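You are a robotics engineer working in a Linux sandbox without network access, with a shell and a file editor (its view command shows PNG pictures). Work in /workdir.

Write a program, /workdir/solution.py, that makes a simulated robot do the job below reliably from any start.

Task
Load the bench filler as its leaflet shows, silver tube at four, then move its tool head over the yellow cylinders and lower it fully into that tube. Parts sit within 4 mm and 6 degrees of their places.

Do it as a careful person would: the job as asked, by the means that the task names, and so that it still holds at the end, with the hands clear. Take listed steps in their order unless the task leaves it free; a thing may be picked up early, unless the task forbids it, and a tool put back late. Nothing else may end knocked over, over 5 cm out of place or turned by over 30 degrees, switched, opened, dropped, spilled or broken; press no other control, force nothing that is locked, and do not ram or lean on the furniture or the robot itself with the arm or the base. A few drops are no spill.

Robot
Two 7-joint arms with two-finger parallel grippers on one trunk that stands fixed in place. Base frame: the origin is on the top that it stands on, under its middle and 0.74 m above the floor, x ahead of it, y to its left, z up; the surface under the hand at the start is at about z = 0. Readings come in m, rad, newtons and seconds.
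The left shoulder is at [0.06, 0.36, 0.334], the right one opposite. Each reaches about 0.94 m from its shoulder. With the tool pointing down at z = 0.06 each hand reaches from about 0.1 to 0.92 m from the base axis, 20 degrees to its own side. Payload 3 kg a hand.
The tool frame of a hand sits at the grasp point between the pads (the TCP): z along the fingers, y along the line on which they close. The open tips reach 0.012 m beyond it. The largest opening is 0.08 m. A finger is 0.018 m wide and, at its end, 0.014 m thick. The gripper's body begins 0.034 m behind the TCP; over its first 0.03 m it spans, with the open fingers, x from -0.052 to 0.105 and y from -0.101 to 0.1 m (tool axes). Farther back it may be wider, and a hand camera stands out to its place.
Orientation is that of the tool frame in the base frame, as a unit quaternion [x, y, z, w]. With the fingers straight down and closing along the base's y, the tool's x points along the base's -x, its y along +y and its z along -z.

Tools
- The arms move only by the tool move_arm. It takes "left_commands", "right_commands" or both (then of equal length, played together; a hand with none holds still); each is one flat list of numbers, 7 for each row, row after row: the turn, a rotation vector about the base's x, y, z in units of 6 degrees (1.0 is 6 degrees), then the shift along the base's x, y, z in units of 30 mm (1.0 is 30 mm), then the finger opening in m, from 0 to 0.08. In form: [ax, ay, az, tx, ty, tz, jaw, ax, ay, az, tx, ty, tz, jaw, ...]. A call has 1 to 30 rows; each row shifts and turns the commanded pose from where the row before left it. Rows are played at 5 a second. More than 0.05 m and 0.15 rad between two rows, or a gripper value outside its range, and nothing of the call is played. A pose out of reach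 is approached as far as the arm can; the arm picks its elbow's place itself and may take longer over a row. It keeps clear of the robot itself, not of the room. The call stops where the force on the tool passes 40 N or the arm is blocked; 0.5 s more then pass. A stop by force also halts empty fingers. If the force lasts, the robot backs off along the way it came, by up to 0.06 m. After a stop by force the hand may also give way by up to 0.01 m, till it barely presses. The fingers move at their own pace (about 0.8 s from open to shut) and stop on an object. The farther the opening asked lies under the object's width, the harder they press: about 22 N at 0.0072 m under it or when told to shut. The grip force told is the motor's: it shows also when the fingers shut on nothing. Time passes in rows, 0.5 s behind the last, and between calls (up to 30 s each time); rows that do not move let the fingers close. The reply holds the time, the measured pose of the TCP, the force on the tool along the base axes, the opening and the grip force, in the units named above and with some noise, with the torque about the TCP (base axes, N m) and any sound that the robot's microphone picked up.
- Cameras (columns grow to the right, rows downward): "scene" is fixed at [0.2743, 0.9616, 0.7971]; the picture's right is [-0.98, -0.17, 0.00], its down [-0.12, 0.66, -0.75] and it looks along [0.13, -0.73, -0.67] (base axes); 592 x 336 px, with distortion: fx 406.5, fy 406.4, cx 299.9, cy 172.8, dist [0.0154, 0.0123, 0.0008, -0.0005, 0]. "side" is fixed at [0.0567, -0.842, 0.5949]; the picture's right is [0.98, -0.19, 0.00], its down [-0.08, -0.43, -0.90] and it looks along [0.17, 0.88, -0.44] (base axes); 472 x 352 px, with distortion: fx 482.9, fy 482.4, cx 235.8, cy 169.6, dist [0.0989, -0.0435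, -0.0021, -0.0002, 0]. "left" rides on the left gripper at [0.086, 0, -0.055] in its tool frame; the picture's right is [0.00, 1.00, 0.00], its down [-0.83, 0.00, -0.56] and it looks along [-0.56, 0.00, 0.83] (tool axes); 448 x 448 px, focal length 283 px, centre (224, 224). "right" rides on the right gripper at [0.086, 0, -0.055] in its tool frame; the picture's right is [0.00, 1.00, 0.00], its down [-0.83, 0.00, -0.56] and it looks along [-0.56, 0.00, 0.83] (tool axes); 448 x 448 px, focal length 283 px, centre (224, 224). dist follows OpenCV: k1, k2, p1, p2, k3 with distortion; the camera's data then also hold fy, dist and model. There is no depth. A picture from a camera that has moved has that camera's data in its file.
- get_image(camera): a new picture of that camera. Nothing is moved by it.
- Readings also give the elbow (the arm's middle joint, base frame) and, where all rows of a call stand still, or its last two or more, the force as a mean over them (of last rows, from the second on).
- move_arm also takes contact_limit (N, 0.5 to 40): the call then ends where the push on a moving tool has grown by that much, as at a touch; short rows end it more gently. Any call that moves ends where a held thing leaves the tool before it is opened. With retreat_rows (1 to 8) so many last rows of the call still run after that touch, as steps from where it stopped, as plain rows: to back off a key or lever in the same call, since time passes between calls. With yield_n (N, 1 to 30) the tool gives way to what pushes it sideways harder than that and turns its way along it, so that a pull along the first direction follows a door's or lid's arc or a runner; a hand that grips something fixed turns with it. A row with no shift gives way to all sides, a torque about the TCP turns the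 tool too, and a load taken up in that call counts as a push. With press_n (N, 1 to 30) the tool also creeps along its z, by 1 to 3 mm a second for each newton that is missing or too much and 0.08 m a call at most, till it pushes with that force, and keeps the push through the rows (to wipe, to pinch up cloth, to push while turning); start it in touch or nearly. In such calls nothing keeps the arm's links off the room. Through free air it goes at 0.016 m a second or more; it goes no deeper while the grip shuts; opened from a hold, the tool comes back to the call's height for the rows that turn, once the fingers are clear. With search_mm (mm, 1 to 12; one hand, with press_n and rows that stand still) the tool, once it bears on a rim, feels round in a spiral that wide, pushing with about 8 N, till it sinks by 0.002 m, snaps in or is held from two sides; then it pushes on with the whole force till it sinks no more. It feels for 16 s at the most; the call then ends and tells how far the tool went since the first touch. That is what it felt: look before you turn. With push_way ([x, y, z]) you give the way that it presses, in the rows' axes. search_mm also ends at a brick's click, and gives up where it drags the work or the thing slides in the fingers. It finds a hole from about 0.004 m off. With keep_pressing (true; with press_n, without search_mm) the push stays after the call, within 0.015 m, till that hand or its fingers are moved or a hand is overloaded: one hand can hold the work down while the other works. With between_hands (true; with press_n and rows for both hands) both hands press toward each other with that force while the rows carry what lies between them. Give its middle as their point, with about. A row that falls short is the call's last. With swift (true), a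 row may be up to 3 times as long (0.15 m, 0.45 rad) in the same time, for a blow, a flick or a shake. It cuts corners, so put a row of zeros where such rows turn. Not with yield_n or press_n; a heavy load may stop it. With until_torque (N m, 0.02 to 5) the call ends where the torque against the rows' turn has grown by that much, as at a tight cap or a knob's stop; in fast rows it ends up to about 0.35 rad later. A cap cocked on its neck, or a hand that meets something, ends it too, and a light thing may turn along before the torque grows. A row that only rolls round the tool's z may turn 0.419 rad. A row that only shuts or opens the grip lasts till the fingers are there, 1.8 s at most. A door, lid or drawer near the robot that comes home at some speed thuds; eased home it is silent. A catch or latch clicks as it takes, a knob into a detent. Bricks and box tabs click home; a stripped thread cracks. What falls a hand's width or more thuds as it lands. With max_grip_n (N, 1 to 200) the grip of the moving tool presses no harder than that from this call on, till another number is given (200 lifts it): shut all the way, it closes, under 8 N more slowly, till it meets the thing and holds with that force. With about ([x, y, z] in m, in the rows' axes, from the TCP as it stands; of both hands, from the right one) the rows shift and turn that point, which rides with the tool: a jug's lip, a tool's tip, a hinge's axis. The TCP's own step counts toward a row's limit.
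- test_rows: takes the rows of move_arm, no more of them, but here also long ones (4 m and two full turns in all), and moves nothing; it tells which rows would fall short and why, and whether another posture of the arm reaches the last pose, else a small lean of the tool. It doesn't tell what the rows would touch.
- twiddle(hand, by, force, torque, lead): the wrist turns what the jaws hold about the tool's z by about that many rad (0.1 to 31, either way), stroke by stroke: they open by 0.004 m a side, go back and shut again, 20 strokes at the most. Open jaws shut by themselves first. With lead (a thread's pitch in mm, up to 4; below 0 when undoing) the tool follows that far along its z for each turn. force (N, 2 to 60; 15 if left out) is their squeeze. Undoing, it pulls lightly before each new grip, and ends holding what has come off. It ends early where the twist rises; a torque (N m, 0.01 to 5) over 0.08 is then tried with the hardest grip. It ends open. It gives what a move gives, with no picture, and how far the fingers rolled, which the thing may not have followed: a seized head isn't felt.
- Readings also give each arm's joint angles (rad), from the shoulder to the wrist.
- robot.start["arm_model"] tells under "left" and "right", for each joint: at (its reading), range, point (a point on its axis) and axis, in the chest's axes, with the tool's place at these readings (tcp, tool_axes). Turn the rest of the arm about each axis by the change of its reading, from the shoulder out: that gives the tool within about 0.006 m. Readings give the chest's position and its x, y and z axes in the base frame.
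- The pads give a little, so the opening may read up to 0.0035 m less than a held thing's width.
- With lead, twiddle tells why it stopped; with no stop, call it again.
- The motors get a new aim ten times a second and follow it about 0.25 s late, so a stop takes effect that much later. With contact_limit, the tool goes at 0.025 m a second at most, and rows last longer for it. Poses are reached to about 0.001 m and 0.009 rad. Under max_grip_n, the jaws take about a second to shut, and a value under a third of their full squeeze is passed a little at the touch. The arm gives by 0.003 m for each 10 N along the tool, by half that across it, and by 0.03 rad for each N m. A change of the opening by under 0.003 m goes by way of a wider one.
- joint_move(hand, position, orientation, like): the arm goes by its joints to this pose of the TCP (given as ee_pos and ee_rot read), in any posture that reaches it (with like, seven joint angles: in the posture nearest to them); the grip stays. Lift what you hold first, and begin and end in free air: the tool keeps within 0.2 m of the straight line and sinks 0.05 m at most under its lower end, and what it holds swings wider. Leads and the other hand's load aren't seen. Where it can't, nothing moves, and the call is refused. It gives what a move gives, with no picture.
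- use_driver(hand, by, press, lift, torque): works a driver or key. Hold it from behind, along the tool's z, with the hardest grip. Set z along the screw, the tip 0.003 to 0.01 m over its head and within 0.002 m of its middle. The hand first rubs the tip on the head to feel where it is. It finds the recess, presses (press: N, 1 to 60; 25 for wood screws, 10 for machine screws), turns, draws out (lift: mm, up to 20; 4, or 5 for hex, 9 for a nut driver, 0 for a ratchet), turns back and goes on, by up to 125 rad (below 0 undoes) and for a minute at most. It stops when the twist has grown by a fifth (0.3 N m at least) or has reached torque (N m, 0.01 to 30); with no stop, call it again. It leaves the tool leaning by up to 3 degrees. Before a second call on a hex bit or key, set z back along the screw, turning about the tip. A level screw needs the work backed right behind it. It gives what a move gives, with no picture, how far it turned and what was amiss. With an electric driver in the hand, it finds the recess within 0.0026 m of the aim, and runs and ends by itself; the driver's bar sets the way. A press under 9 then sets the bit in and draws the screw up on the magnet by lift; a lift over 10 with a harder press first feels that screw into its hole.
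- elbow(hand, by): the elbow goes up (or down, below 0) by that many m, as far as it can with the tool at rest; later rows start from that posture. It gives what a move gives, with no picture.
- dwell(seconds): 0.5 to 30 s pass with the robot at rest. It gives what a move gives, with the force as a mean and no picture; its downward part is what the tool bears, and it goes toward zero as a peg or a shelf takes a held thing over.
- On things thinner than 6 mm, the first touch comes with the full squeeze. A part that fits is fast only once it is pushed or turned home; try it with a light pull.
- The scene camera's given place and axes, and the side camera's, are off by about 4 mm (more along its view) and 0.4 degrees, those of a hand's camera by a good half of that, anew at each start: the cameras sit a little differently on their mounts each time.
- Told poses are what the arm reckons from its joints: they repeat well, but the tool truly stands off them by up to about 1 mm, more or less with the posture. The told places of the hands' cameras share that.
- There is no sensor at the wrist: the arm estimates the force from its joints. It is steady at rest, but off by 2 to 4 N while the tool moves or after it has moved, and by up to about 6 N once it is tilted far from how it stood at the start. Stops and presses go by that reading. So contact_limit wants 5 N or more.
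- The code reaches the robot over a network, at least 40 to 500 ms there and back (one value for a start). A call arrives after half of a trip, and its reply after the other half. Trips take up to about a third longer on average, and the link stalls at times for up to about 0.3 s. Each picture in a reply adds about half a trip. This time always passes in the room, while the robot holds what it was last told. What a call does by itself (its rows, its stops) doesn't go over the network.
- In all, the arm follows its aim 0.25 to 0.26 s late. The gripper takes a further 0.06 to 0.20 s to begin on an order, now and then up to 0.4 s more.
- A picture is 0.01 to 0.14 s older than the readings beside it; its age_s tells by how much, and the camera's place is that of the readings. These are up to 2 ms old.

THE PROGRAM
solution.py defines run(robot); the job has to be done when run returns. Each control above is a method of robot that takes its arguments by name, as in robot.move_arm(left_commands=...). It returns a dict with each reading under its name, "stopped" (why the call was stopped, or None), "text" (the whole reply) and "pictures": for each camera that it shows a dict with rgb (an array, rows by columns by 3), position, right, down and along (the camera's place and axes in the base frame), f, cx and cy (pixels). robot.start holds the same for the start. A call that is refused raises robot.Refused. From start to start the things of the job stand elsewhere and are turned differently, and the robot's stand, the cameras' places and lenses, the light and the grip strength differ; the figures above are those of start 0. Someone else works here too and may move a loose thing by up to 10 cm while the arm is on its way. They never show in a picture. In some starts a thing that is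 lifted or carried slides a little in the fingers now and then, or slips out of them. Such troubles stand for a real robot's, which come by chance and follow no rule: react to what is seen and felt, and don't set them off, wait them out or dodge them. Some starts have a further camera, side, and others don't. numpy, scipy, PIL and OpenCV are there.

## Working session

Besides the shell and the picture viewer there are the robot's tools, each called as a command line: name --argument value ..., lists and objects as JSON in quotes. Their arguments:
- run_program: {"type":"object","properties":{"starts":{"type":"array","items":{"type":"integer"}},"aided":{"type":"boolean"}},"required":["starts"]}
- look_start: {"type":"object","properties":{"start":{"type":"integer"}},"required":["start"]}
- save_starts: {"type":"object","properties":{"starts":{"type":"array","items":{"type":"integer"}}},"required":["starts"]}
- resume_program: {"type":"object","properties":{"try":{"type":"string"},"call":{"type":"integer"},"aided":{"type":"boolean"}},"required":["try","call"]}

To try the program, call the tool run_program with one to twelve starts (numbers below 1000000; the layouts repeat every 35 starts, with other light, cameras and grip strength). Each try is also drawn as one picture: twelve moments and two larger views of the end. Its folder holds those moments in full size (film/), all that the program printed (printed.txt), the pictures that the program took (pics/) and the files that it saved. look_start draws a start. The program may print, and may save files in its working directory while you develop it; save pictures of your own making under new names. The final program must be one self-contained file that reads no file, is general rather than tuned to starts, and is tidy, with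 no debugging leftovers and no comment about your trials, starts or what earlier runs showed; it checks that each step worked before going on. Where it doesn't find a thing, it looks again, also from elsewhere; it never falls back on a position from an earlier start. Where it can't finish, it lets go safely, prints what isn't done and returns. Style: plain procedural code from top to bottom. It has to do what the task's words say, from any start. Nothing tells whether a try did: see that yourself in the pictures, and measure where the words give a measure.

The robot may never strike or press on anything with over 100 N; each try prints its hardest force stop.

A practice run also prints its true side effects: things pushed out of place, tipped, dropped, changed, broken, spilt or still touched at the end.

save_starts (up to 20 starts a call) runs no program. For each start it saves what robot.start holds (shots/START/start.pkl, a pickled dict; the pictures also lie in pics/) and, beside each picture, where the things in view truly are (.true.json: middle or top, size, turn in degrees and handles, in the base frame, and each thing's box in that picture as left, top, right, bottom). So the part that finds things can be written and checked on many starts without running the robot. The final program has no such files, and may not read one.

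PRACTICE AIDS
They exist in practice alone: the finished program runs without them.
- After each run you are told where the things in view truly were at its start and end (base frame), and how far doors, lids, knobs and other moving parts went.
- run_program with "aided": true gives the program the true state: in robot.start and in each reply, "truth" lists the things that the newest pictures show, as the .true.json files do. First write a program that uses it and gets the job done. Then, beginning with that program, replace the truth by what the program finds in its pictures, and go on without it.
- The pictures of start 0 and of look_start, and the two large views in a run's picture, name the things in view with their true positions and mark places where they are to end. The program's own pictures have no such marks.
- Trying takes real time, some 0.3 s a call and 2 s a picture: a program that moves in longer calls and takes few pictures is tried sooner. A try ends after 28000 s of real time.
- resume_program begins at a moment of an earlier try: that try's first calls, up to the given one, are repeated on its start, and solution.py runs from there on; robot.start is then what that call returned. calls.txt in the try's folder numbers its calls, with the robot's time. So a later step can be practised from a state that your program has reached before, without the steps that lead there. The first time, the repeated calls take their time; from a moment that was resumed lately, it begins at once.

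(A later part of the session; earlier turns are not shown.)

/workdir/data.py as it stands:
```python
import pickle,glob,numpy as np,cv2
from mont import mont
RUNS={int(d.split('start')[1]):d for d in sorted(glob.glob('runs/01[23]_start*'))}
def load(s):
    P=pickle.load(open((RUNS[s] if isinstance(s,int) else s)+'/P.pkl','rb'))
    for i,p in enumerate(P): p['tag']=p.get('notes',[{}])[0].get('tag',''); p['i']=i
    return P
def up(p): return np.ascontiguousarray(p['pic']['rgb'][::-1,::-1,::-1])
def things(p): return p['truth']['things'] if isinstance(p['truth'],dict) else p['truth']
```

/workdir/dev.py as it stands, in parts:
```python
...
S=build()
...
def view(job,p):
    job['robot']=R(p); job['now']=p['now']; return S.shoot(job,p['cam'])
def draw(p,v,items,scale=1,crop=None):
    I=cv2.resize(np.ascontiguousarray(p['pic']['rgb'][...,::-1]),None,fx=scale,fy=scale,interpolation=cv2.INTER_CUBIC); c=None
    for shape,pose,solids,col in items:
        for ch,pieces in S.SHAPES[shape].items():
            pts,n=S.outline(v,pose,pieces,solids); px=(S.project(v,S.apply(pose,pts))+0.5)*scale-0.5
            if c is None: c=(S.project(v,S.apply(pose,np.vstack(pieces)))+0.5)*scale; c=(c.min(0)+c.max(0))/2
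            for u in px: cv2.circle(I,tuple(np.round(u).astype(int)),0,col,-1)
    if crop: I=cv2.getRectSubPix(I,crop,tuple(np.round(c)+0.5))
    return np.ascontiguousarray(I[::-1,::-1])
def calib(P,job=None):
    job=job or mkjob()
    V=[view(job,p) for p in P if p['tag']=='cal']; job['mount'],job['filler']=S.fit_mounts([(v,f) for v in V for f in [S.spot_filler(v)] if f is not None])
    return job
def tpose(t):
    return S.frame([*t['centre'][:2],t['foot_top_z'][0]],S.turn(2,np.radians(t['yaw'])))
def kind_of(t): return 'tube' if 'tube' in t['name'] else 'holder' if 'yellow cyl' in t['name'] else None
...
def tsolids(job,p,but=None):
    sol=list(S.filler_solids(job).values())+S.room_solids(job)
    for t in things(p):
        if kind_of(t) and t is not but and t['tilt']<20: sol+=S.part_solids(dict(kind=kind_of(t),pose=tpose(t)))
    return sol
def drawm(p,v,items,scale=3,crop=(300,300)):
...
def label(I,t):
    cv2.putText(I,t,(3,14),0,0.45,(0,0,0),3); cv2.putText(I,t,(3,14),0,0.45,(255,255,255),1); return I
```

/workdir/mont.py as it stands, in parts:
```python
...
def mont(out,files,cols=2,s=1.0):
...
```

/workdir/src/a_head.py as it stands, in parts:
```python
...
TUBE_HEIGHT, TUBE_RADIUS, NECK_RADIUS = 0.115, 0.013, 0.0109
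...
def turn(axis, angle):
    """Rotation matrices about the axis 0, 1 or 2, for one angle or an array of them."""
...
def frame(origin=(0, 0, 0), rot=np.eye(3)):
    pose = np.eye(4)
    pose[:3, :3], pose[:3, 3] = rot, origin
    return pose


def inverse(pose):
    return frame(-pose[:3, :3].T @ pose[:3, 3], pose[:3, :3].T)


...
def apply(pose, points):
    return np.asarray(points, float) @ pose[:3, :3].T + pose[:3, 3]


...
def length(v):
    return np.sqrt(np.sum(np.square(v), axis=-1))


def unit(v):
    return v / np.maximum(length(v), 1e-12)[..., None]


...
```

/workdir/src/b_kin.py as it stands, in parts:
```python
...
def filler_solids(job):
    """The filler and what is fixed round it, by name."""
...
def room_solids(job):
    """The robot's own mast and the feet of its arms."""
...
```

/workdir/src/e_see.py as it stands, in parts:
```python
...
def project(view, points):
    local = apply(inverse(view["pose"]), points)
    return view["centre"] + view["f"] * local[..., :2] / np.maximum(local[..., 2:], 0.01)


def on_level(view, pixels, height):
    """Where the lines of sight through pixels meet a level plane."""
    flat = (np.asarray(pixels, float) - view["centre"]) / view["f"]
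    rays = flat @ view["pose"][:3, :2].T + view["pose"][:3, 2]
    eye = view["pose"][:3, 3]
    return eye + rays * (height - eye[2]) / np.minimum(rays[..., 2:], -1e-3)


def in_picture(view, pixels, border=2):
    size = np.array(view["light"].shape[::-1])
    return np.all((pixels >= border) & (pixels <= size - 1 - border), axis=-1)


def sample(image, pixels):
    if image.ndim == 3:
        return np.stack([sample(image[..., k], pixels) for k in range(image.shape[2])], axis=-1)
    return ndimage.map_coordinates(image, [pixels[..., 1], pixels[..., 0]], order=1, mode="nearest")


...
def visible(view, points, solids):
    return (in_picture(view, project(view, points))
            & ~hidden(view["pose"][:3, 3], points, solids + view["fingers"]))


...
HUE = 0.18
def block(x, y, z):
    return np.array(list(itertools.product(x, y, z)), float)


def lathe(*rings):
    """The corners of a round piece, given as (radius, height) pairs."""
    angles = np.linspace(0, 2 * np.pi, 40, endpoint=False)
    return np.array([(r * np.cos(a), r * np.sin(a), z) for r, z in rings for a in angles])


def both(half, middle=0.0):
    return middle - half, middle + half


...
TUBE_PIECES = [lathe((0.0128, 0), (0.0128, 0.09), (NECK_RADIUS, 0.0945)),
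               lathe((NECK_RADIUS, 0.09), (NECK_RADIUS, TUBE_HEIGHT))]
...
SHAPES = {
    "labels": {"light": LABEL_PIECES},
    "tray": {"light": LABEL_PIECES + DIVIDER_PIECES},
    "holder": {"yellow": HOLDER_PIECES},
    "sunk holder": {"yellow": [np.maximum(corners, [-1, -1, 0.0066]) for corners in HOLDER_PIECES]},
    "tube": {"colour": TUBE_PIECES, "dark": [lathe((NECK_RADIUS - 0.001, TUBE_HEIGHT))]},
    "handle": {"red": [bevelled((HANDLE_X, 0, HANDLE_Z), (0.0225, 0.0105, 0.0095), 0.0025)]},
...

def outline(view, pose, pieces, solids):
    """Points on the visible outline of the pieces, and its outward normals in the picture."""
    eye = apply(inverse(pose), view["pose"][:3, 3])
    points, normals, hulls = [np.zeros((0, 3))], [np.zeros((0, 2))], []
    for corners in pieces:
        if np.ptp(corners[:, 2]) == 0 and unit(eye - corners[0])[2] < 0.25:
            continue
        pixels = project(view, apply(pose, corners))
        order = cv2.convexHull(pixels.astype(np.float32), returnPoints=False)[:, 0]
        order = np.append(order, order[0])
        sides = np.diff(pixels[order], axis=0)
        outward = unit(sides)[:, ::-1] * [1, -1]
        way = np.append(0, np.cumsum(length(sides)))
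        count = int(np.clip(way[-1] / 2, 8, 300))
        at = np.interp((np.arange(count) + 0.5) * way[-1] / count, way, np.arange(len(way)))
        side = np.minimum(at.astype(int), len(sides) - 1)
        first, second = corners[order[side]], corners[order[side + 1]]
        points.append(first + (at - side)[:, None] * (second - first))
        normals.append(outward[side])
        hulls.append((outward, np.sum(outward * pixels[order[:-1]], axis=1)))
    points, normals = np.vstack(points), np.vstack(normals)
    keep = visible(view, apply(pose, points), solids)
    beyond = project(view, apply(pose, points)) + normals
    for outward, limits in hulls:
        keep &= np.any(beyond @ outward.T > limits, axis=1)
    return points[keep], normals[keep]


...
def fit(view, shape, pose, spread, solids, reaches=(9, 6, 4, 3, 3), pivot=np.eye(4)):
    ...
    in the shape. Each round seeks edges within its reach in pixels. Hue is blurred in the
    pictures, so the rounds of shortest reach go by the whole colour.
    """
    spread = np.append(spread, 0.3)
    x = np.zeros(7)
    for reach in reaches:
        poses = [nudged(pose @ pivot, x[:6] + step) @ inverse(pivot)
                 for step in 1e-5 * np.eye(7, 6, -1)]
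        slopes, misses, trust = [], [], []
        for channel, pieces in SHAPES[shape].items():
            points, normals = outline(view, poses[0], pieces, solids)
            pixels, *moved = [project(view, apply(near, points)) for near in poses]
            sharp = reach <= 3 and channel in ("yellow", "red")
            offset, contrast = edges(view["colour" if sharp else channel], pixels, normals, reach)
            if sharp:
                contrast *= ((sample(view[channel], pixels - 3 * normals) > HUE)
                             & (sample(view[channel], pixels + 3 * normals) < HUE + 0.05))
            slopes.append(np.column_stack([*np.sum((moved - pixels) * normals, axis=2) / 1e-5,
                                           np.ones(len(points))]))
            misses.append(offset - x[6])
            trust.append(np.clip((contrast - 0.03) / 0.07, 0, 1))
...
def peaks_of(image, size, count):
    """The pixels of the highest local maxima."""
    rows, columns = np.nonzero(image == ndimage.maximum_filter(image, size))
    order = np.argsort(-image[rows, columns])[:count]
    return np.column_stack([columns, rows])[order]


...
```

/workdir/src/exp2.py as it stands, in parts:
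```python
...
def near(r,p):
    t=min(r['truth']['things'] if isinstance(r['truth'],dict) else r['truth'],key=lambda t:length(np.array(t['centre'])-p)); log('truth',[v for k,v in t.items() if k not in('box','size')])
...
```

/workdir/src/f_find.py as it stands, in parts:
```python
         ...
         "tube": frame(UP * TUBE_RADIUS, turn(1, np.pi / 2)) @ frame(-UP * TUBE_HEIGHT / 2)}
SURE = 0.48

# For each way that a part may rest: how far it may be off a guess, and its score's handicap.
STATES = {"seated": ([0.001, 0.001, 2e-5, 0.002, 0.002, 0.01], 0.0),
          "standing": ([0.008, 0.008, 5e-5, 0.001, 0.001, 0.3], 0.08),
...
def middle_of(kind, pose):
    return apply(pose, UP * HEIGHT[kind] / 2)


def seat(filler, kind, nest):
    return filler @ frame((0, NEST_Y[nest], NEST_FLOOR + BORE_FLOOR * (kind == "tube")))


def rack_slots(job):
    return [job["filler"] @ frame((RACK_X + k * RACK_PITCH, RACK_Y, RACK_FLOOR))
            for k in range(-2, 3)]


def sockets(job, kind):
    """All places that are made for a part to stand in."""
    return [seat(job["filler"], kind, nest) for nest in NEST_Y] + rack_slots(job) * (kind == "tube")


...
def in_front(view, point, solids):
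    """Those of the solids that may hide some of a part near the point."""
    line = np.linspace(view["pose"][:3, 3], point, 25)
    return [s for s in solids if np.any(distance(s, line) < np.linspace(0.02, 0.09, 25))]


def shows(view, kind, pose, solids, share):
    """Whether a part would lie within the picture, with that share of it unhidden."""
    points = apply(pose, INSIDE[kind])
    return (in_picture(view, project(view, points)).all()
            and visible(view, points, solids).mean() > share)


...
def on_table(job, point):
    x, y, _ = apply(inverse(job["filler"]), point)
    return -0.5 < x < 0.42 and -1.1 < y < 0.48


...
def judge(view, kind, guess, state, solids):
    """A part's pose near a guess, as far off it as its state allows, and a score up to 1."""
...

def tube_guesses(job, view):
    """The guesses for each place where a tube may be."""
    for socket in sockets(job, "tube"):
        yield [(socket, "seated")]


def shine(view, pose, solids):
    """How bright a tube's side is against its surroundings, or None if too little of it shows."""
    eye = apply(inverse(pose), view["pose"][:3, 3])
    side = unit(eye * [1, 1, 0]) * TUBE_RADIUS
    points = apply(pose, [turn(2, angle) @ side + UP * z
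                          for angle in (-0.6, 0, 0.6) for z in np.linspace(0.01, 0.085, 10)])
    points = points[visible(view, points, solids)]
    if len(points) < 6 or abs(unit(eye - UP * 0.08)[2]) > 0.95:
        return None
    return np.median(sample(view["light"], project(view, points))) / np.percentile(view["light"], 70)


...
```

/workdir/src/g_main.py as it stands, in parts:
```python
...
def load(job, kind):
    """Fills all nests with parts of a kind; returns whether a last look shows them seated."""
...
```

```bash
cd /workdir && cat > t17.py <<'E'
from dev import *
P=load('runs/017_start5'); job=calib(P); ims=[]
for i in (35,38):
    p=P[i]; v=view(job,p)
    g=S.seat(job['filler'],'holder',2); t=min([t for t in things(p) if kind_of(t)=='holder'],key=lambda t:abs(t['centre'][1]-g[1,3])); sol=tsolids(job,p,t)
    pose,sc=S.judge(v,'holder',g,'seated',sol); ims.append(label(drawm(p,v,[('sunk holder',pose,sol)],4,(448,448)),f'{i} {sc:.2f}'))
for i in (79,80,81,88): ims.append(label(up(P[i]),str(i)))
mont('v/a.png',ims,3,1)
E
python t17.py
```

```text
(no output)
```

View /workdir/v/a.png

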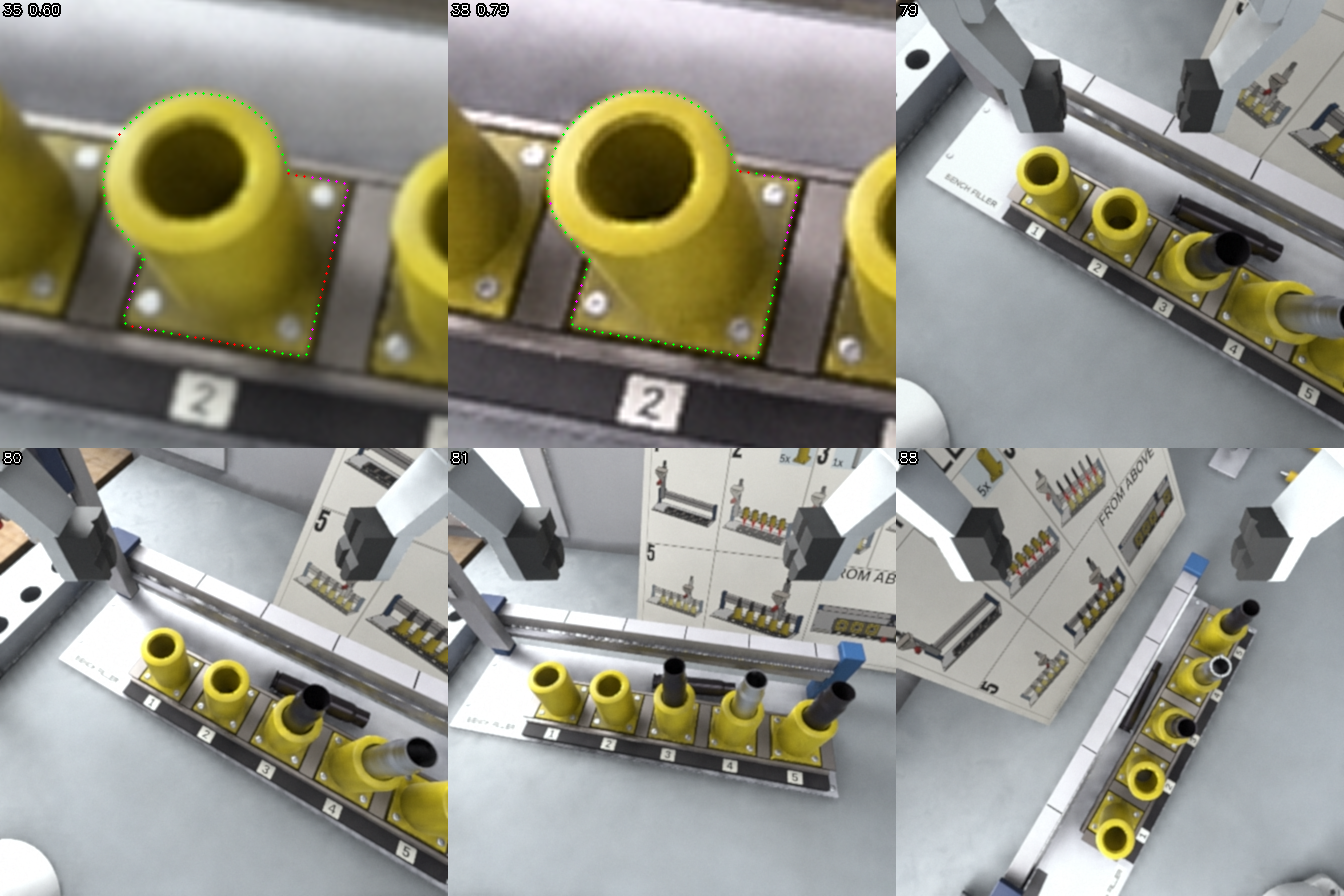

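```bash
cd /workdir && grep -h shine runs/017_start[013]/log.txt runs/015*/log.txt | cut -c1-150 | head -20; grep ' p78\]' runs/017_start5/log.txt | cut -c1-150; python -c "
from dev import *
for s in (3,5,6,10):
    P=load(f'runs/015_start{s}')
    print(s,[(p['i'],p['tag'][:4]) for p in P if p['tag'] in('drop','search')][::4],len(P))
    seen={}
    for p in P:
        if p['tag']=='search':
            for t in things(p):
                if kind_of(t)=='tube': seen[tuple(np.round(t['centre'],2))]=(t['name'][6:12],t['centre'],t['tilt'],t['yaw'])
    for v in seen.values(): print('   ',v)
print(t)
"
```

```text
[166 292 p32]   shine [(0.62, False), (0.92, True), (0.58, False), (0.52, False), (0.47, False)]
[171 256 p32]   shine [(0.67, False), (0.96, True), (0.6, False), (0.54, False), (0.49, False)]
[196 344 p34]   shine [(0.6, False), (0.9, True), (0.55, False), (0.49, False), (0.46, False)]
[34 55 p7]   shine [(0.61, False), (0.92, True), (0.57, False), (0.52, False), (0.47, False)]
[31 54 p6]   shine [(0.59, False), (0.9, True), (0.54, False), (0.49, False), (0.45, False)]
[35 52 p8]   shine [(0.64, False), (0.95, True), (0.6, False), (0.55, False), (0.51, False)]
[38 52 p9]   shine [(0.57, False), (0.93, True), (0.56, False), (0.53, False), (0.49, False)]
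[430 598 p78]   locate tube [0.4717 0.5702 0.0617] {'seated': 0.67} seated true [0.471, 0.57, 0.063] err [-0.  -0.4 -1.3] tilt 0.0/0 yaw 0.0
[430 598 p78]   adjust [-0.7 -0.6  0. ] [ 0. -0. -0.]
[433 603 p78]   forget tube 11 [0.471  0.5696 0.0617]
[434 605 p78] put plan cost 0.35 [-0.15 -0.43  0.33  2.74  0.39  1.13  0.43]
[435 607 p78]  jm left [0.5702 0.4557 0.2535] qerr 0.014
[436 608 p78]  jm left [0.5117 0.3076 0.2635] qerr 0.052
[437 611 p78] TEXT joint_move stopped (left hand): the held thing left the tool; the commanded pose is now the measured one ['heard: thud', 'stopped (
[437 611 p78]  jm left [0.3606 0.2713 0.229 ] qerr 0.003
[437 611 p78] LOST tube [0.3604 0.272  0.2281] 0.0
3 [(8, 'drop'), (13, 'drop'), (18, 'drop'), (24, 'drop'), (28, 'sear'), (32, 'sear'), (36, 'sear')] 38
    ('black ', [-0.168, 0.402, -0.727], 90, 58.0)
    ('black ', [0.163, 0.113, 0.013], 90, 96.0)
    ('black ', [0.354, 0.628, 0.058], 0, -90.0)
    ('silver', [0.25, 0.425, 0.058], 0, -165.0)
    ('black ', [0.209, 0.325, 0.013], 90, -140.0)
5 [(10, 'drop'), (15, 'drop'), (20, 'drop'), (26, 'drop'), (30, 'sear'), (34, 'sear'), (38, 'sear')] 40
    ('black ', [0.237, 0.458, 0.013], 90, -1.0)
    ('black ', [0.388, 0.568, 0.049], 90, -90.0)
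    ('black ', [0.499, 0.253, 0.013], 90, 176.0)
    ('silver', [0.297, 0.571, 0.063], 0, -95.0)
    ('black ', [0.397, 0.184, 0.072], 30, -173.0)
6 [(11, 'drop'), (16, 'drop'), (21, 'drop'), (27, 'drop'), (31, 'sear'), (35, 'sear'), (39, 'sear')] 42
    ('black ', [0.19, 0.358, 0.013], 90, 1.0)
    ('black ', [0.272, -0.1, 0.013], 90, -171.0)
    ('black ', [0.251, 0.149, 0.058], 0, 180.0)
    ('silver', [0.25, 0.234, 0.058], 0, -135.0)
    ('black ', [0.176, -0.009, 0.013], 90, 127.0)
10 [(9, 'drop'), (14, 'drop'), (19, 'drop'), (25, 'drop'), (29, 'sear'), (33, 'sear'), (37, 'sear')] 39
    ('black ', [0.25, 0.475, 0.058], 0, 180.0)
    ('black ', [0.283, 0.177, 0.013], 90, -13.0)
    ('black ', [0.356, 0.526, 0.019], 90, -179.0)
    ('silver', [0.216, 0.493, 0.013], 90, -161.0)
    ('black ', [0.119, 0.259, 0.013], 90, 127.0)
{'name': 'filler carriage', 'centre': [0.415, 0.429, 0.182], 'handles': [[0.414, 0.429, 0.308]], 'moves': 'slides', 'axis': [0.0, -1.0, 0.0], 'now': 0.0712, 'shut_open': [0.0, 0.407]}
```

```bash
cd /workdir && python - <<'E'
import re
s=open('src/f_find.py').read()
old=s[s.index('def tube_guesses'):s.index('def shine')]
new='''def from_above(view, image, plane, cells):
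    """The image as it lies on a level plane, in square cells round the plane's origin."""
    corners = block(both(20), both(20), [0])
    warp = cv2.getPerspectiveTransform(np.float32(project(view, apply(plane, corners * CELL))),
                                       np.float32(corners[:, :2] + cells / 2))
    return cv2.warpPerspective(image, warp, (cells, cells), borderMode=cv2.BORDER_REPLICATE)


def edge_runs(flat, run, slack):
    """For each cell, how much of a run along its row has an edge within some cells of it."""
    flat = cv2.blur(flat, (7, 1))
    edge = cv2.absdiff(np.roll(flat, 1, 0), np.roll(flat, -1, 0))
    edge = np.minimum(edge / 0.1, 1) * (edge >= cv2.dilate(edge, np.ones((5, 1))))
    return cv2.blur(cv2.dilate(edge, np.ones((2 * slack + 1, 1))), (int(run / CELL) | 1, 1))


def bars(view, height, dark):
    """(score, middle, heading) of what looks like a tube lying at about a height."""
    middle = on_level(view, view["centre"], height)
    cells = 2 * int(min(length(middle - view["pose"][:3, 3]), 0.35) / CELL)
    half, reach = round(TUBE_RADIUS / CELL), round(TUBE_HEIGHT / 2 / CELL)
    light, found = view["light"] / np.float32(np.percentile(view["light"], 70)), []
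    likely = np.float32((view["yellow"] < HUE) & ((light < BLACK) if dark else (light > SILVER)))
    for heading in np.radians(np.arange(0, 180, 7.5)):
        plane = frame(middle, turn(2, heading))
        flat = from_above(view, light, plane, cells)
        side, end = edge_runs(flat, 0.075, 1), edge_runs(flat.T, 0.015, 6).T
        sides = np.sqrt(np.abs(np.roll(side, half, 0) * np.roll(side, -half, 0)))
        beyond = np.roll(sides, 2 * reach, 1) + np.roll(sides, -2 * reach, 1)
        score = ((sides - beyond / 4) * (1 + np.roll(end, reach, 1) + np.roll(end, -reach, 1)) / 3
                 * cv2.blur(from_above(view, likely, plane, cells), (2 * reach - 3, half + 3)))
        for cell in peaks_of(score, reach, 4):
            found.append((score[cell[1], cell[0]],
                          apply(plane, [*(cell - cells / 2) * CELL, 0]), heading))
    return found


def tube_guesses(job, view):
    """The guesses for each place where a tube may be."""
    for socket in sockets(job, "tube"):
        yield [(socket, "seated")]


'''
s=s.replace(old,new).replace('SURE = 0.48\n','SURE = 0.48\nBLACK, SILVER = 0.68, 0.5\nCELL = 0.0016\n')
open('src/f_find.py','w').write(s)
E
cat > t18.py <<'E'
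from dev import *
from multiprocessing import Pool
def one(d):
    P=load(d); job=calib(P); out=[]
    for p in P:
        if p['tag'] not in('search','seek tube','left tube') or p['i']>92: continue
        v=view(job,p); sol=list(S.filler_solids(job).values())+S.room_solids(job)
        T=[t for t in things(p) if kind_of(t)=='tube' and t['tilt']>20 and S.in_picture(v,S.project(v,np.array(t['centre'])),40) and t['centre'][2]>0 and S.visible(v,np.array([t['centre']])+[0,0,.01],sol)[0]]
        for t in T:
            t0=time.time(); B=sorted([b for h in (0.015,0.05,0.09) for b in S.bars(v,h,'black' in t['name'])],key=lambda b:-b[0]); dt=time.time()-t0
            K=[]
            for b in B:
                if S.visible(v,b[1][None],sol)[0] and S.on_table(job,b[1]) and all(S.length(S.on_level(v,S.project(v,b[1]),k[1][2])-k[1])>0.025 for k in K): K.append(b)
            d_=[S.length(S.on_level(v,S.project(v,k[1]),t['centre'][2])-t['centre']) for k in K]
            r=next((i for i,x in enumerate(d_) if x<0.03),None)
            ph=[k[0] for k in K if all(S.length(S.on_level(v,S.project(v,k[1]),u['centre'][2])-u['centre'])>0.07 for u in things(p) if kind_of(u)=='tube')]
            out.append(f"{d[5:]} {p['i']} {t['name'][6:7]} {t['centre']} rank {r} "+(f"sc {K[r][0]:.2f} d {1000*d_[r]:.0f} z {K[r][1][2]:.3f}" if r is not None else '')+f" phantom {ph[0]:.2f} {ph[2]:.2f} {dt:.1f}s")
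    return out
for o in Pool(2).imap(one,[f'runs/015_start{s}' for s in(3,5,6,10)]+['runs/017_start5']): print('\n'.join(o))
E
OMP_NUM_THREADS=1 python t18.py > v/o.txt; wc -l v/o.txt; awk '{print $1,$3,$4,$5,$6, "r"$8, $10,$12,$14,"|",$16}' v/o.txt | sort | awk '{k=$1" "$2" "$3$4$5; a[k]=a[k]" "$6":"$7"/"$8"/"$11} END{for(k in a) print k, a[k]}' | sort; tail -1 v/o.txt
```

```text
0 v/o.txtmultiprocessing.pool.RemoteTraceback: 
"""
Traceback (most recent call last):
  File "/workdir/t18.py", line 17, in one
    out.append(f"{d[5:]} {p['i']} {t['name'][6:7]} {t['centre']} rank {r} "+(f"sc {K[r][0]:.2f} d {1000*d_[r]:.0f} z {K[r][1][2]:.3f}" if r is not None else '')+f" phantom {ph[0]:.2f} {ph[2]:.2f} {dt:.1f}s")
                                                                                                                                                                                         ~~^^^
IndexError: list index out of range
"""

The above exception was the direct cause of the following exception:

Traceback (most recent call last):
  File "/workdir/t18.py", line 19, in <module>
    for o in Pool(2).imap(one,[f'runs/015_start{s}' for s in(3,5,6,10)]+['runs/017_start5']): print('\n'.join(o))
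             ~~~~~~~~~~~~^^^^^^^^^^^^^^^^^^^^^^^^^^^^^^^^^^^^^^^^^^^^^^^^^^^^^^^^^^^^^^^^^^^
IndexError: list index out of range
```

```bash
cd /workdir && sed -i "s/for u in things(p) if kind_of(u)=='tube')\]/for u in things(p) if kind_of(u)=='tube')]+[0,0,0]/" t18.py && cat > sum18.sh <<'E'
OMP_NUM_THREADS=1 python t18.py > v/o.txt; awk '{print $1,$3,$4,$5,$6, "r"$8, $10,$12,$14,"|",$16}' v/o.txt | sort | awk '{k=$1" "$2" "$3$4$5; a[k]=a[k]" "$6":"$7"/"$8"/"$11} END{for(k in a) print k, a[k]}' | sed 's/0\././g' | sort; tail -1 v/o.txt
E
bash sum18.sh
```

```text
015_start10 b [.119,.259,.013]  r0:.79/3/.58 r1:.66/0/.30
015_start10 b [.283,.177,.013]  r0:.65/2/.43 r0:.71/5/.35 r1:.62/4/.48 r1:.64/2/.58 r1:.66/6/.44 r1:.67/8/.58 r2:.65/4/.30
015_start10 b [.356,.526,.019]  r0:.67/1/.34 r1:.78/1/.33 r1:.80/7/.54
015_start10 s [.216,.493,.013]  r1:.77/4/.60 r2:.74/6/.68 r4:.54/9/.62 r5:.55/5/.81
015_start3 b [.163,.113,.013]  r0:.60/1/.30 r0:.68/5/.61 r0:.74/5/.28 r1:.58/1/.47
015_start3 b [.209,.325,.013]  r0:.68/8/.30 r0:.79/4/.47 r0:.85/3/.39 r0:.88/3/.22
015_start5 b [.237,.458,.013]  r0:.73/1/.30 r0:.75/8/.56 r0:.85/3/.73 r2:.38/4/.36
015_start5 b [.388,.568,.049]  r0:.82/2/.22 r2:.43/14/.56 r3:.38/4/.30 r4:.38/9/.73
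015_start5 b [.397,.184,.072]  r0:.56/21/.50 r0:.72/12/.36 r1:.55/0/.29 r2:.50/5/.53
015_start5 b [.499,.253,.013]  r0:.72/8/.29 r1:.73/5/.22 r4:.35/13/.30
015_start6 b [.176,-.009,.013]  r0:.87/5/.55 r0:.97/3/.23 r1:.61/1/.36 r1:.69/3/.39 r1:.74/4/.54
015_start6 b [.19,.358,.013]  r0:.64/3/.33 r0:.64/8/.59 r0:.75/3/.31 r0:.90/5/.36
015_start6 b [.272,-.1,.013]  r0:.41/5/.38 r0:.70/2/.36 r0:.81/6/.39 r0:.86/4/.42 r1:.81/3/.23 r3:.30/6/.55 r5:.39/8/.54
017_start5 b [.417,.178,.019]  r0:.53/3/.40 r0:.57/3/.30 r0:.62/0/.37 r0:.65/8/.27 r0:.71/1/.38 r0:.85/9/.45 r3:.48/10/.74
017_start5 88 b [0.417, 0.178, 0.019] rank 0 sc 0.65 d 8 z 0.050 phantom 0.27 0.18 0.7s
```

```bash
cd /workdir && grep ' p91\]' runs/017_start5/log.txt | cut -c1-150; cat > t17.py <<'E'
from dev import *
P=load('runs/017_start5'); job=calib(P); ims=[]
for i,k in ((91,3),(63,3),(63,1),(78,4),(70,1)):
    p=P[i]; v=view(job,p)
    g=S.rack_slots(job)[k]; t=min([t for t in things(p) if kind_of(t)=='tube'],key=lambda t:S.length(t['centre']-g[:3,3])); sol=tsolids(job,p,t)
    pose,sc=S.judge(v,'tube',g,'seated',sol); ims.append(label(drawm(p,v,[('tube',pose,sol)],3,(448,448)),f'{i} {sc:.2f}'))
ims.append(up(P[91]))
mont('v/a.png',ims,3,.9)
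E
python t17.py
```

```text
[483 671 p91]   locate tube [0.2396 0.5703 0.0617] {'seated': 0.9} seated true [0.239, 0.57, 0.063] err [ 0.2  0.5 -1.3] tilt 0.0/0 yaw 0.0
[483 671 p91]   locate tube [0.298  0.5705 0.0617] {'seated': 0.07}
[483 671 p91]   locate tube [0.356  0.5703 0.0617] {'seated': 0.1}
[483 671 p91]   locate tube [0.414  0.5702 0.0617] {'seated': 0.61} seated true [0.239, 0.57, 0.063] err [175.7   0.4  -1.3] tilt 0.0/0 yaw 0.0
[483 671 p91]   locate tube [0.472  0.5701 0.0617] {'seated': 0}
[483 671 p91]   shine [(0.54, False)]
[483 671 p91] CARRY tube 13 left cost 1.17 [0.4147 0.5704 0.1062] [ 0.09 -0.33 -0.94] to [0.3604 0.2713 0.0272] [ 0.08 -0.17 -0.73  2.57  0.28  0.85  
[485 675 p91]  jm left [0.4147 0.5704 0.2062] qerr 0.009
```

View /workdir/v/a.png

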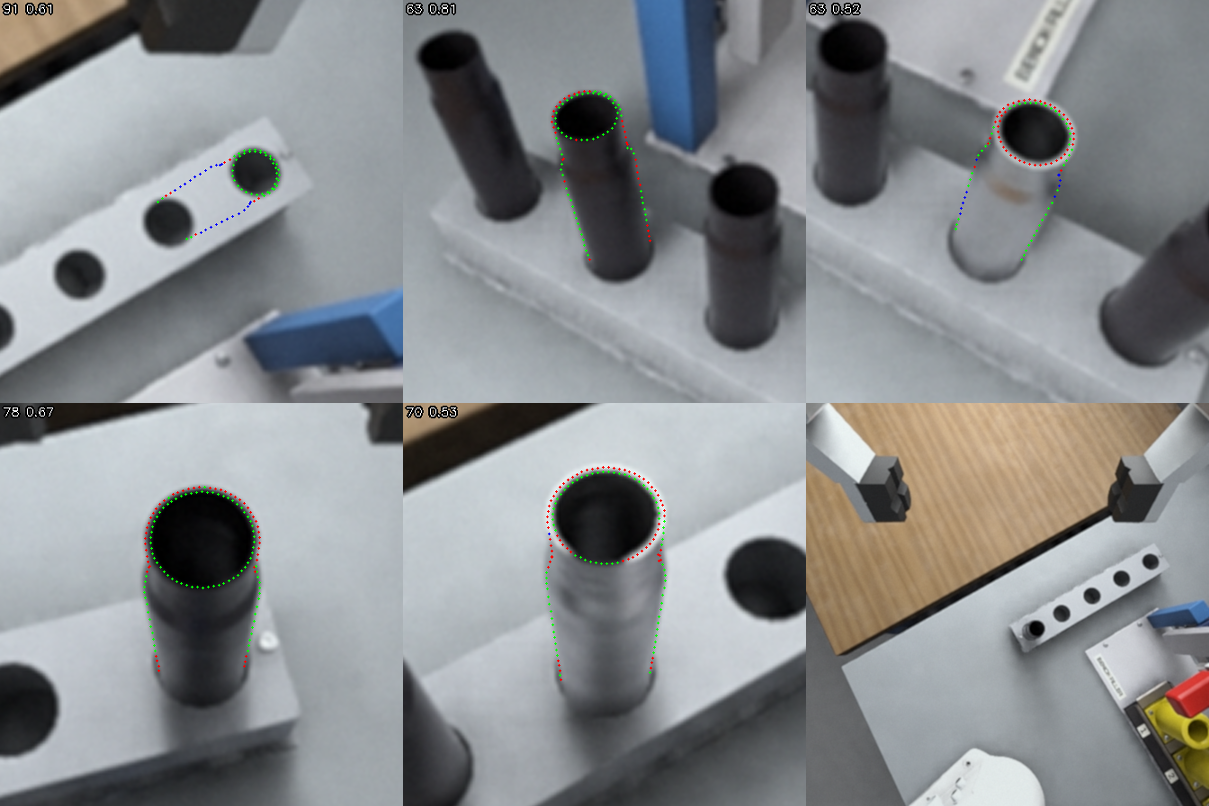

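```bash
cd /workdir && python - <<'E'
s=open('src/e_see.py').read()
s=s.replace('''"tube": {"colour": TUBE_PIECES, "dark": [lathe((NECK_RADIUS - 0.001, TUBE_HEIGHT))]},''','''"tube": {"dark": [lathe((NECK_RADIUS - 0.001, TUBE_HEIGHT))], "colour": TUBE_PIECES},''')
s=s.replace('''        slopes, misses, trust = [], [], []
        for channel, pieces in SHAPES[shape].items():
            points, normals = outline(view, poses[0], pieces, solids)
            pixels, *moved = [project(view, apply(near, points)) for near in poses]
''','''        slopes, misses, trust, pixels = [], [], [], np.zeros((0, 2))
        for channel, pieces in SHAPES[shape].items():
            points, normals = outline(view, poses[0], pieces, solids, pixels)
            pixels, *moved = [project(view, apply(near, points)) for near in poses]
''')
s=s.replace('''def outline(view, pose, pieces, solids):
    """Points on the visible outline of the pieces, and its outward normals in the picture."""''','''def outline(view, pose, pieces, solids, taken):
    """Points on the pieces' visible outline, away from the taken pixels, and its normals there."""''')
s=s.replace('''    for outward, limits in hulls:
        keep &=''','''    keep &= np.all(length(beyond[:, None] - taken) > 6, axis=1)
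    for outward, limits in hulls:
        keep &=''')
open('src/e_see.py','w').write(s)
s=open('dev.py').read()
s=s.replace('''        for ch,pieces in S.SHAPES[shape].items():
            pts,n=S.outline(v,pose,pieces,solids); px=S.project(v,S.apply(pose,pts))''','''        px=np.zeros((0,2))
        for ch,pieces in S.SHAPES[shape].items():
            pts,n=S.outline(v,pose,pieces,solids,px); px=S.project(v,S.apply(pose,pts)); pieces=list(S.SHAPES[shape].values())[-1]''').replace('S.outline(v,pose,pieces,solids);','S.outline(v,pose,pieces,solids,np.zeros((0,2)));')
open('dev.py','w').write(s)
E
cat > t19.py <<'E'
from dev import *
from multiprocessing import Pool
import glob,pickle
def one(d):
    P=load(d); out=[]
    try: job=calib(P)
    except Exception: return []
    for p in P[:95]:
        if p['cam'] not in S.HANDS or not p['truth']: continue
        v=view(job,p)
        for t in things(p):
            if kind_of(t)!='tube' or t['tilt']>1: continue
            g=tpose(t); near=[s for s in S.sockets(job,'tube') if S.length(s[:3,3]-g[:3,3])<0.004]
            if not near and g[2,3]>0.007: continue
            g,st=(near[0],'seated') if near else (g,'standing')
            sol=S.in_front(v,S.middle_of('tube',g),tsolids(job,p,t))
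            if not S.shows(v,'tube',g,sol,0.3) or S.length(v['pose'][:3,3]-g[:3,3])>0.6: continue
            pose,sc=S.judge(v,'tube',g,st,sol)
            eye=S.apply(S.inverse(pose),v['pose'][:3,3]); side=S.unit(eye*[1,1,0])*0.0128
            pts=S.apply(pose,[S.turn(2,a)@side+S.UP*z for a in(-.75,-.3,.3,.75) for z in np.linspace(.01,.085,10)]); pts=pts[S.visible(v,pts,sol)]
            if len(pts)<6: continue
            L=S.sample(v['light'],S.project(v,pts))
            out.append(('silver' in t['name'],sc,abs(S.unit(eye-S.UP*.08)[2]),S.length(eye-S.UP*.08),*np.percentile(L,[20,50,80])/np.percentile(v['light'],70),np.median(L),st=='seated' and g[2,3]>0.02,1000*S.length(S.middle_of('tube',pose)[:2]-t['centre'][:2])))
    return out
A=np.array(sum(Pool(2).map(one,sorted(glob.glob('runs/01[2357]_*'))),[]),float); np.save('v/A.npy',A)
E
OMP_NUM_THREADS=1 python t19.py; cat > t20.py <<'E'
import numpy as np
np.set_printoptions(precision=2,suppress=True,linewidth=200)
A=np.load('v/A.npy')
for sil in(0,1):
  for inh in (0,1):
    for lo,hi in((0,.7),(.7,.85),(.85,.92),(.92,.95),(.95,1)):
        B=A[(A[:,0]==sil)&(A[:,2]>=lo)&(A[:,2]<hi)&(A[:,8]==inh)]
        if len(B): print(sil,inh,lo,hi,len(B),'score',np.percentile(B[:,1],[1,10,50]),'med',np.percentile(B[:,5],[0,2,50,98,100]),'p20',np.percentile(B[:,4],[2,50]),'p80',np.percentile(B[:,6],[50,98]),'abs',np.percentile(B[:,7],[2,50,98]),'err',np.percentile(B[:,9],[50,98]))
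E
python t20.py
```

```text
0 0 0 0.7 179 score [0.66 0.75 0.85] med [0.41 0.44 0.51 0.58 0.66] p20 [0.41 0.48] p80 [0.54 0.66] abs [0.45 0.58 0.69] err [0.82 2.73]
0 0 0.7 0.85 90 score [0.65 0.72 0.84] med [0.44 0.45 0.52 0.6  0.62] p20 [0.41 0.48] p80 [0.57 0.65] abs [0.48 0.61 0.74] err [0.63 1.8 ]
0 0 0.85 0.92 110 score [0.65 0.78 0.89] med [0.49 0.49 0.58 0.68 0.72] p20 [0.43 0.55] p80 [0.64 0.72] abs [0.54 0.66 0.82] err [0.65 1.59]
0 0 0.92 0.95 61 score [0.71 0.83 0.91] med [0.55 0.57 0.61 0.73 0.77] p20 [0.52 0.58] p80 [0.69 0.79] abs [0.63 0.71 0.92] err [0.74 1.31]
0 0 0.95 1 65 score [0.64 0.7  0.83] med [0.59 0.61 0.72 0.83 0.84] p20 [0.57 0.68] p80 [0.79 0.88] abs [0.66 0.84 1.01] err [0.6  1.52]
0 1 0 0.7 165 score [0.59 0.73 0.86] med [0.4  0.41 0.45 0.52 0.54] p20 [0.35 0.39] p80 [0.49 0.56] abs [0.42 0.51 0.6 ] err [0.87 2.8 ]
0 1 0.7 0.85 91 score [0.   0.71 0.9 ] med [0.4  0.4  0.46 0.9  0.96] p20 [0.32 0.39] p80 [0.51 0.92] abs [0.43 0.53 1.04] err [0.75 1.81]
0 1 0.85 0.92 140 score [0.72 0.8  0.92] med [0.42 0.43 0.49 0.57 0.92] p20 [0.38 0.45] p80 [0.54 0.63] abs [0.47 0.56 0.66] err [0.76 1.75]
0 1 0.92 0.95 33 score [0.  0.  0.9] med [0.48 0.5  0.56 1.19 1.26] p20 [0.45 0.54] p80 [0.59 1.21] abs [0.55 0.65 1.34] err [0.9  1.64]
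0 1 0.95 1 71 score [0.   0.   0.78] med [0.54 0.56 0.73 1.27 1.39] p20 [0.52 0.7 ] p80 [0.78 1.27] abs [0.64 0.82 1.41] err [0.9  1.95]
1 0 0 0.7 84 score [0.56 0.67 0.8 ] med [0.79 0.82 0.88 0.96 1.01] p20 [0.77 0.84] p80 [0.92 1.16] abs [0.82 1.   1.09] err [0.8  2.16]
1 0 0.7 0.85 28 score [0.41 0.69 0.74] med [0.78 0.78 0.86 1.02 1.07] p20 [0.74 0.8 ] p80 [0.88 1.03] abs [0.86 0.99 1.19] err [0.75 7.57]
1 0 0.85 0.92 43 score [0.63 0.79 0.86] med [0.79 0.79 0.86 0.97 0.99] p20 [0.73 0.8 ] p80 [0.9  0.99] abs [0.88 1.01 1.2 ] err [0.63 1.42]
1 0 0.92 0.95 29 score [0.58 0.82 0.88] med [0.78 0.79 0.84 0.97 0.99] p20 [0.74 0.79] p80 [0.89 1.  ] abs [0.88 0.98 1.18] err [0.54 1.57]
1 0 0.95 1 20 score [0.48 0.73 0.84] med [0.77 0.78 0.91 0.97 0.97] p20 [0.73 0.84] p80 [0.96 1.  ] abs [0.94 1.02 1.13] err [0.59 1.51]
1 1 0 0.7 9 score [0.37 0.63 0.81] med [0.72 0.73 0.82 0.89 0.89] p20 [0.65 0.73] p80 [0.87 1.02] abs [0.81 0.9  1.  ] err [0.93 1.71]
1 1 0.7 0.85 15 score [0.28 0.32 0.72] med [0.64 0.64 0.78 0.84 0.84] p20 [0.6  0.69] p80 [0.86 0.9 ] abs [0.77 0.89 0.95] err [0.78 2.18]
1 1 0.85 0.92 53 score [0.05 0.2  0.77] med [0.6  0.64 0.74 0.8  0.81] p20 [0.57 0.66] p80 [0.79 0.86] abs [0.74 0.82 0.96] err [0.74 2.  ]
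1 1 0.92 0.95 16 score [0.52 0.72 0.88] med [0.68 0.69 0.73 0.79 0.8 ] p20 [0.62 0.68] p80 [0.8  0.87] abs [0.75 0.83 0.99] err [0.6  1.59]
1 1 0.95 1 29 score [0. 0. 0.] med [0.71 0.71 0.83 0.96 0.96] p20 [0.68 0.81] p80 [0.86 1.08] abs [0.83 0.98 1.11] err [0.78 2.42]
```

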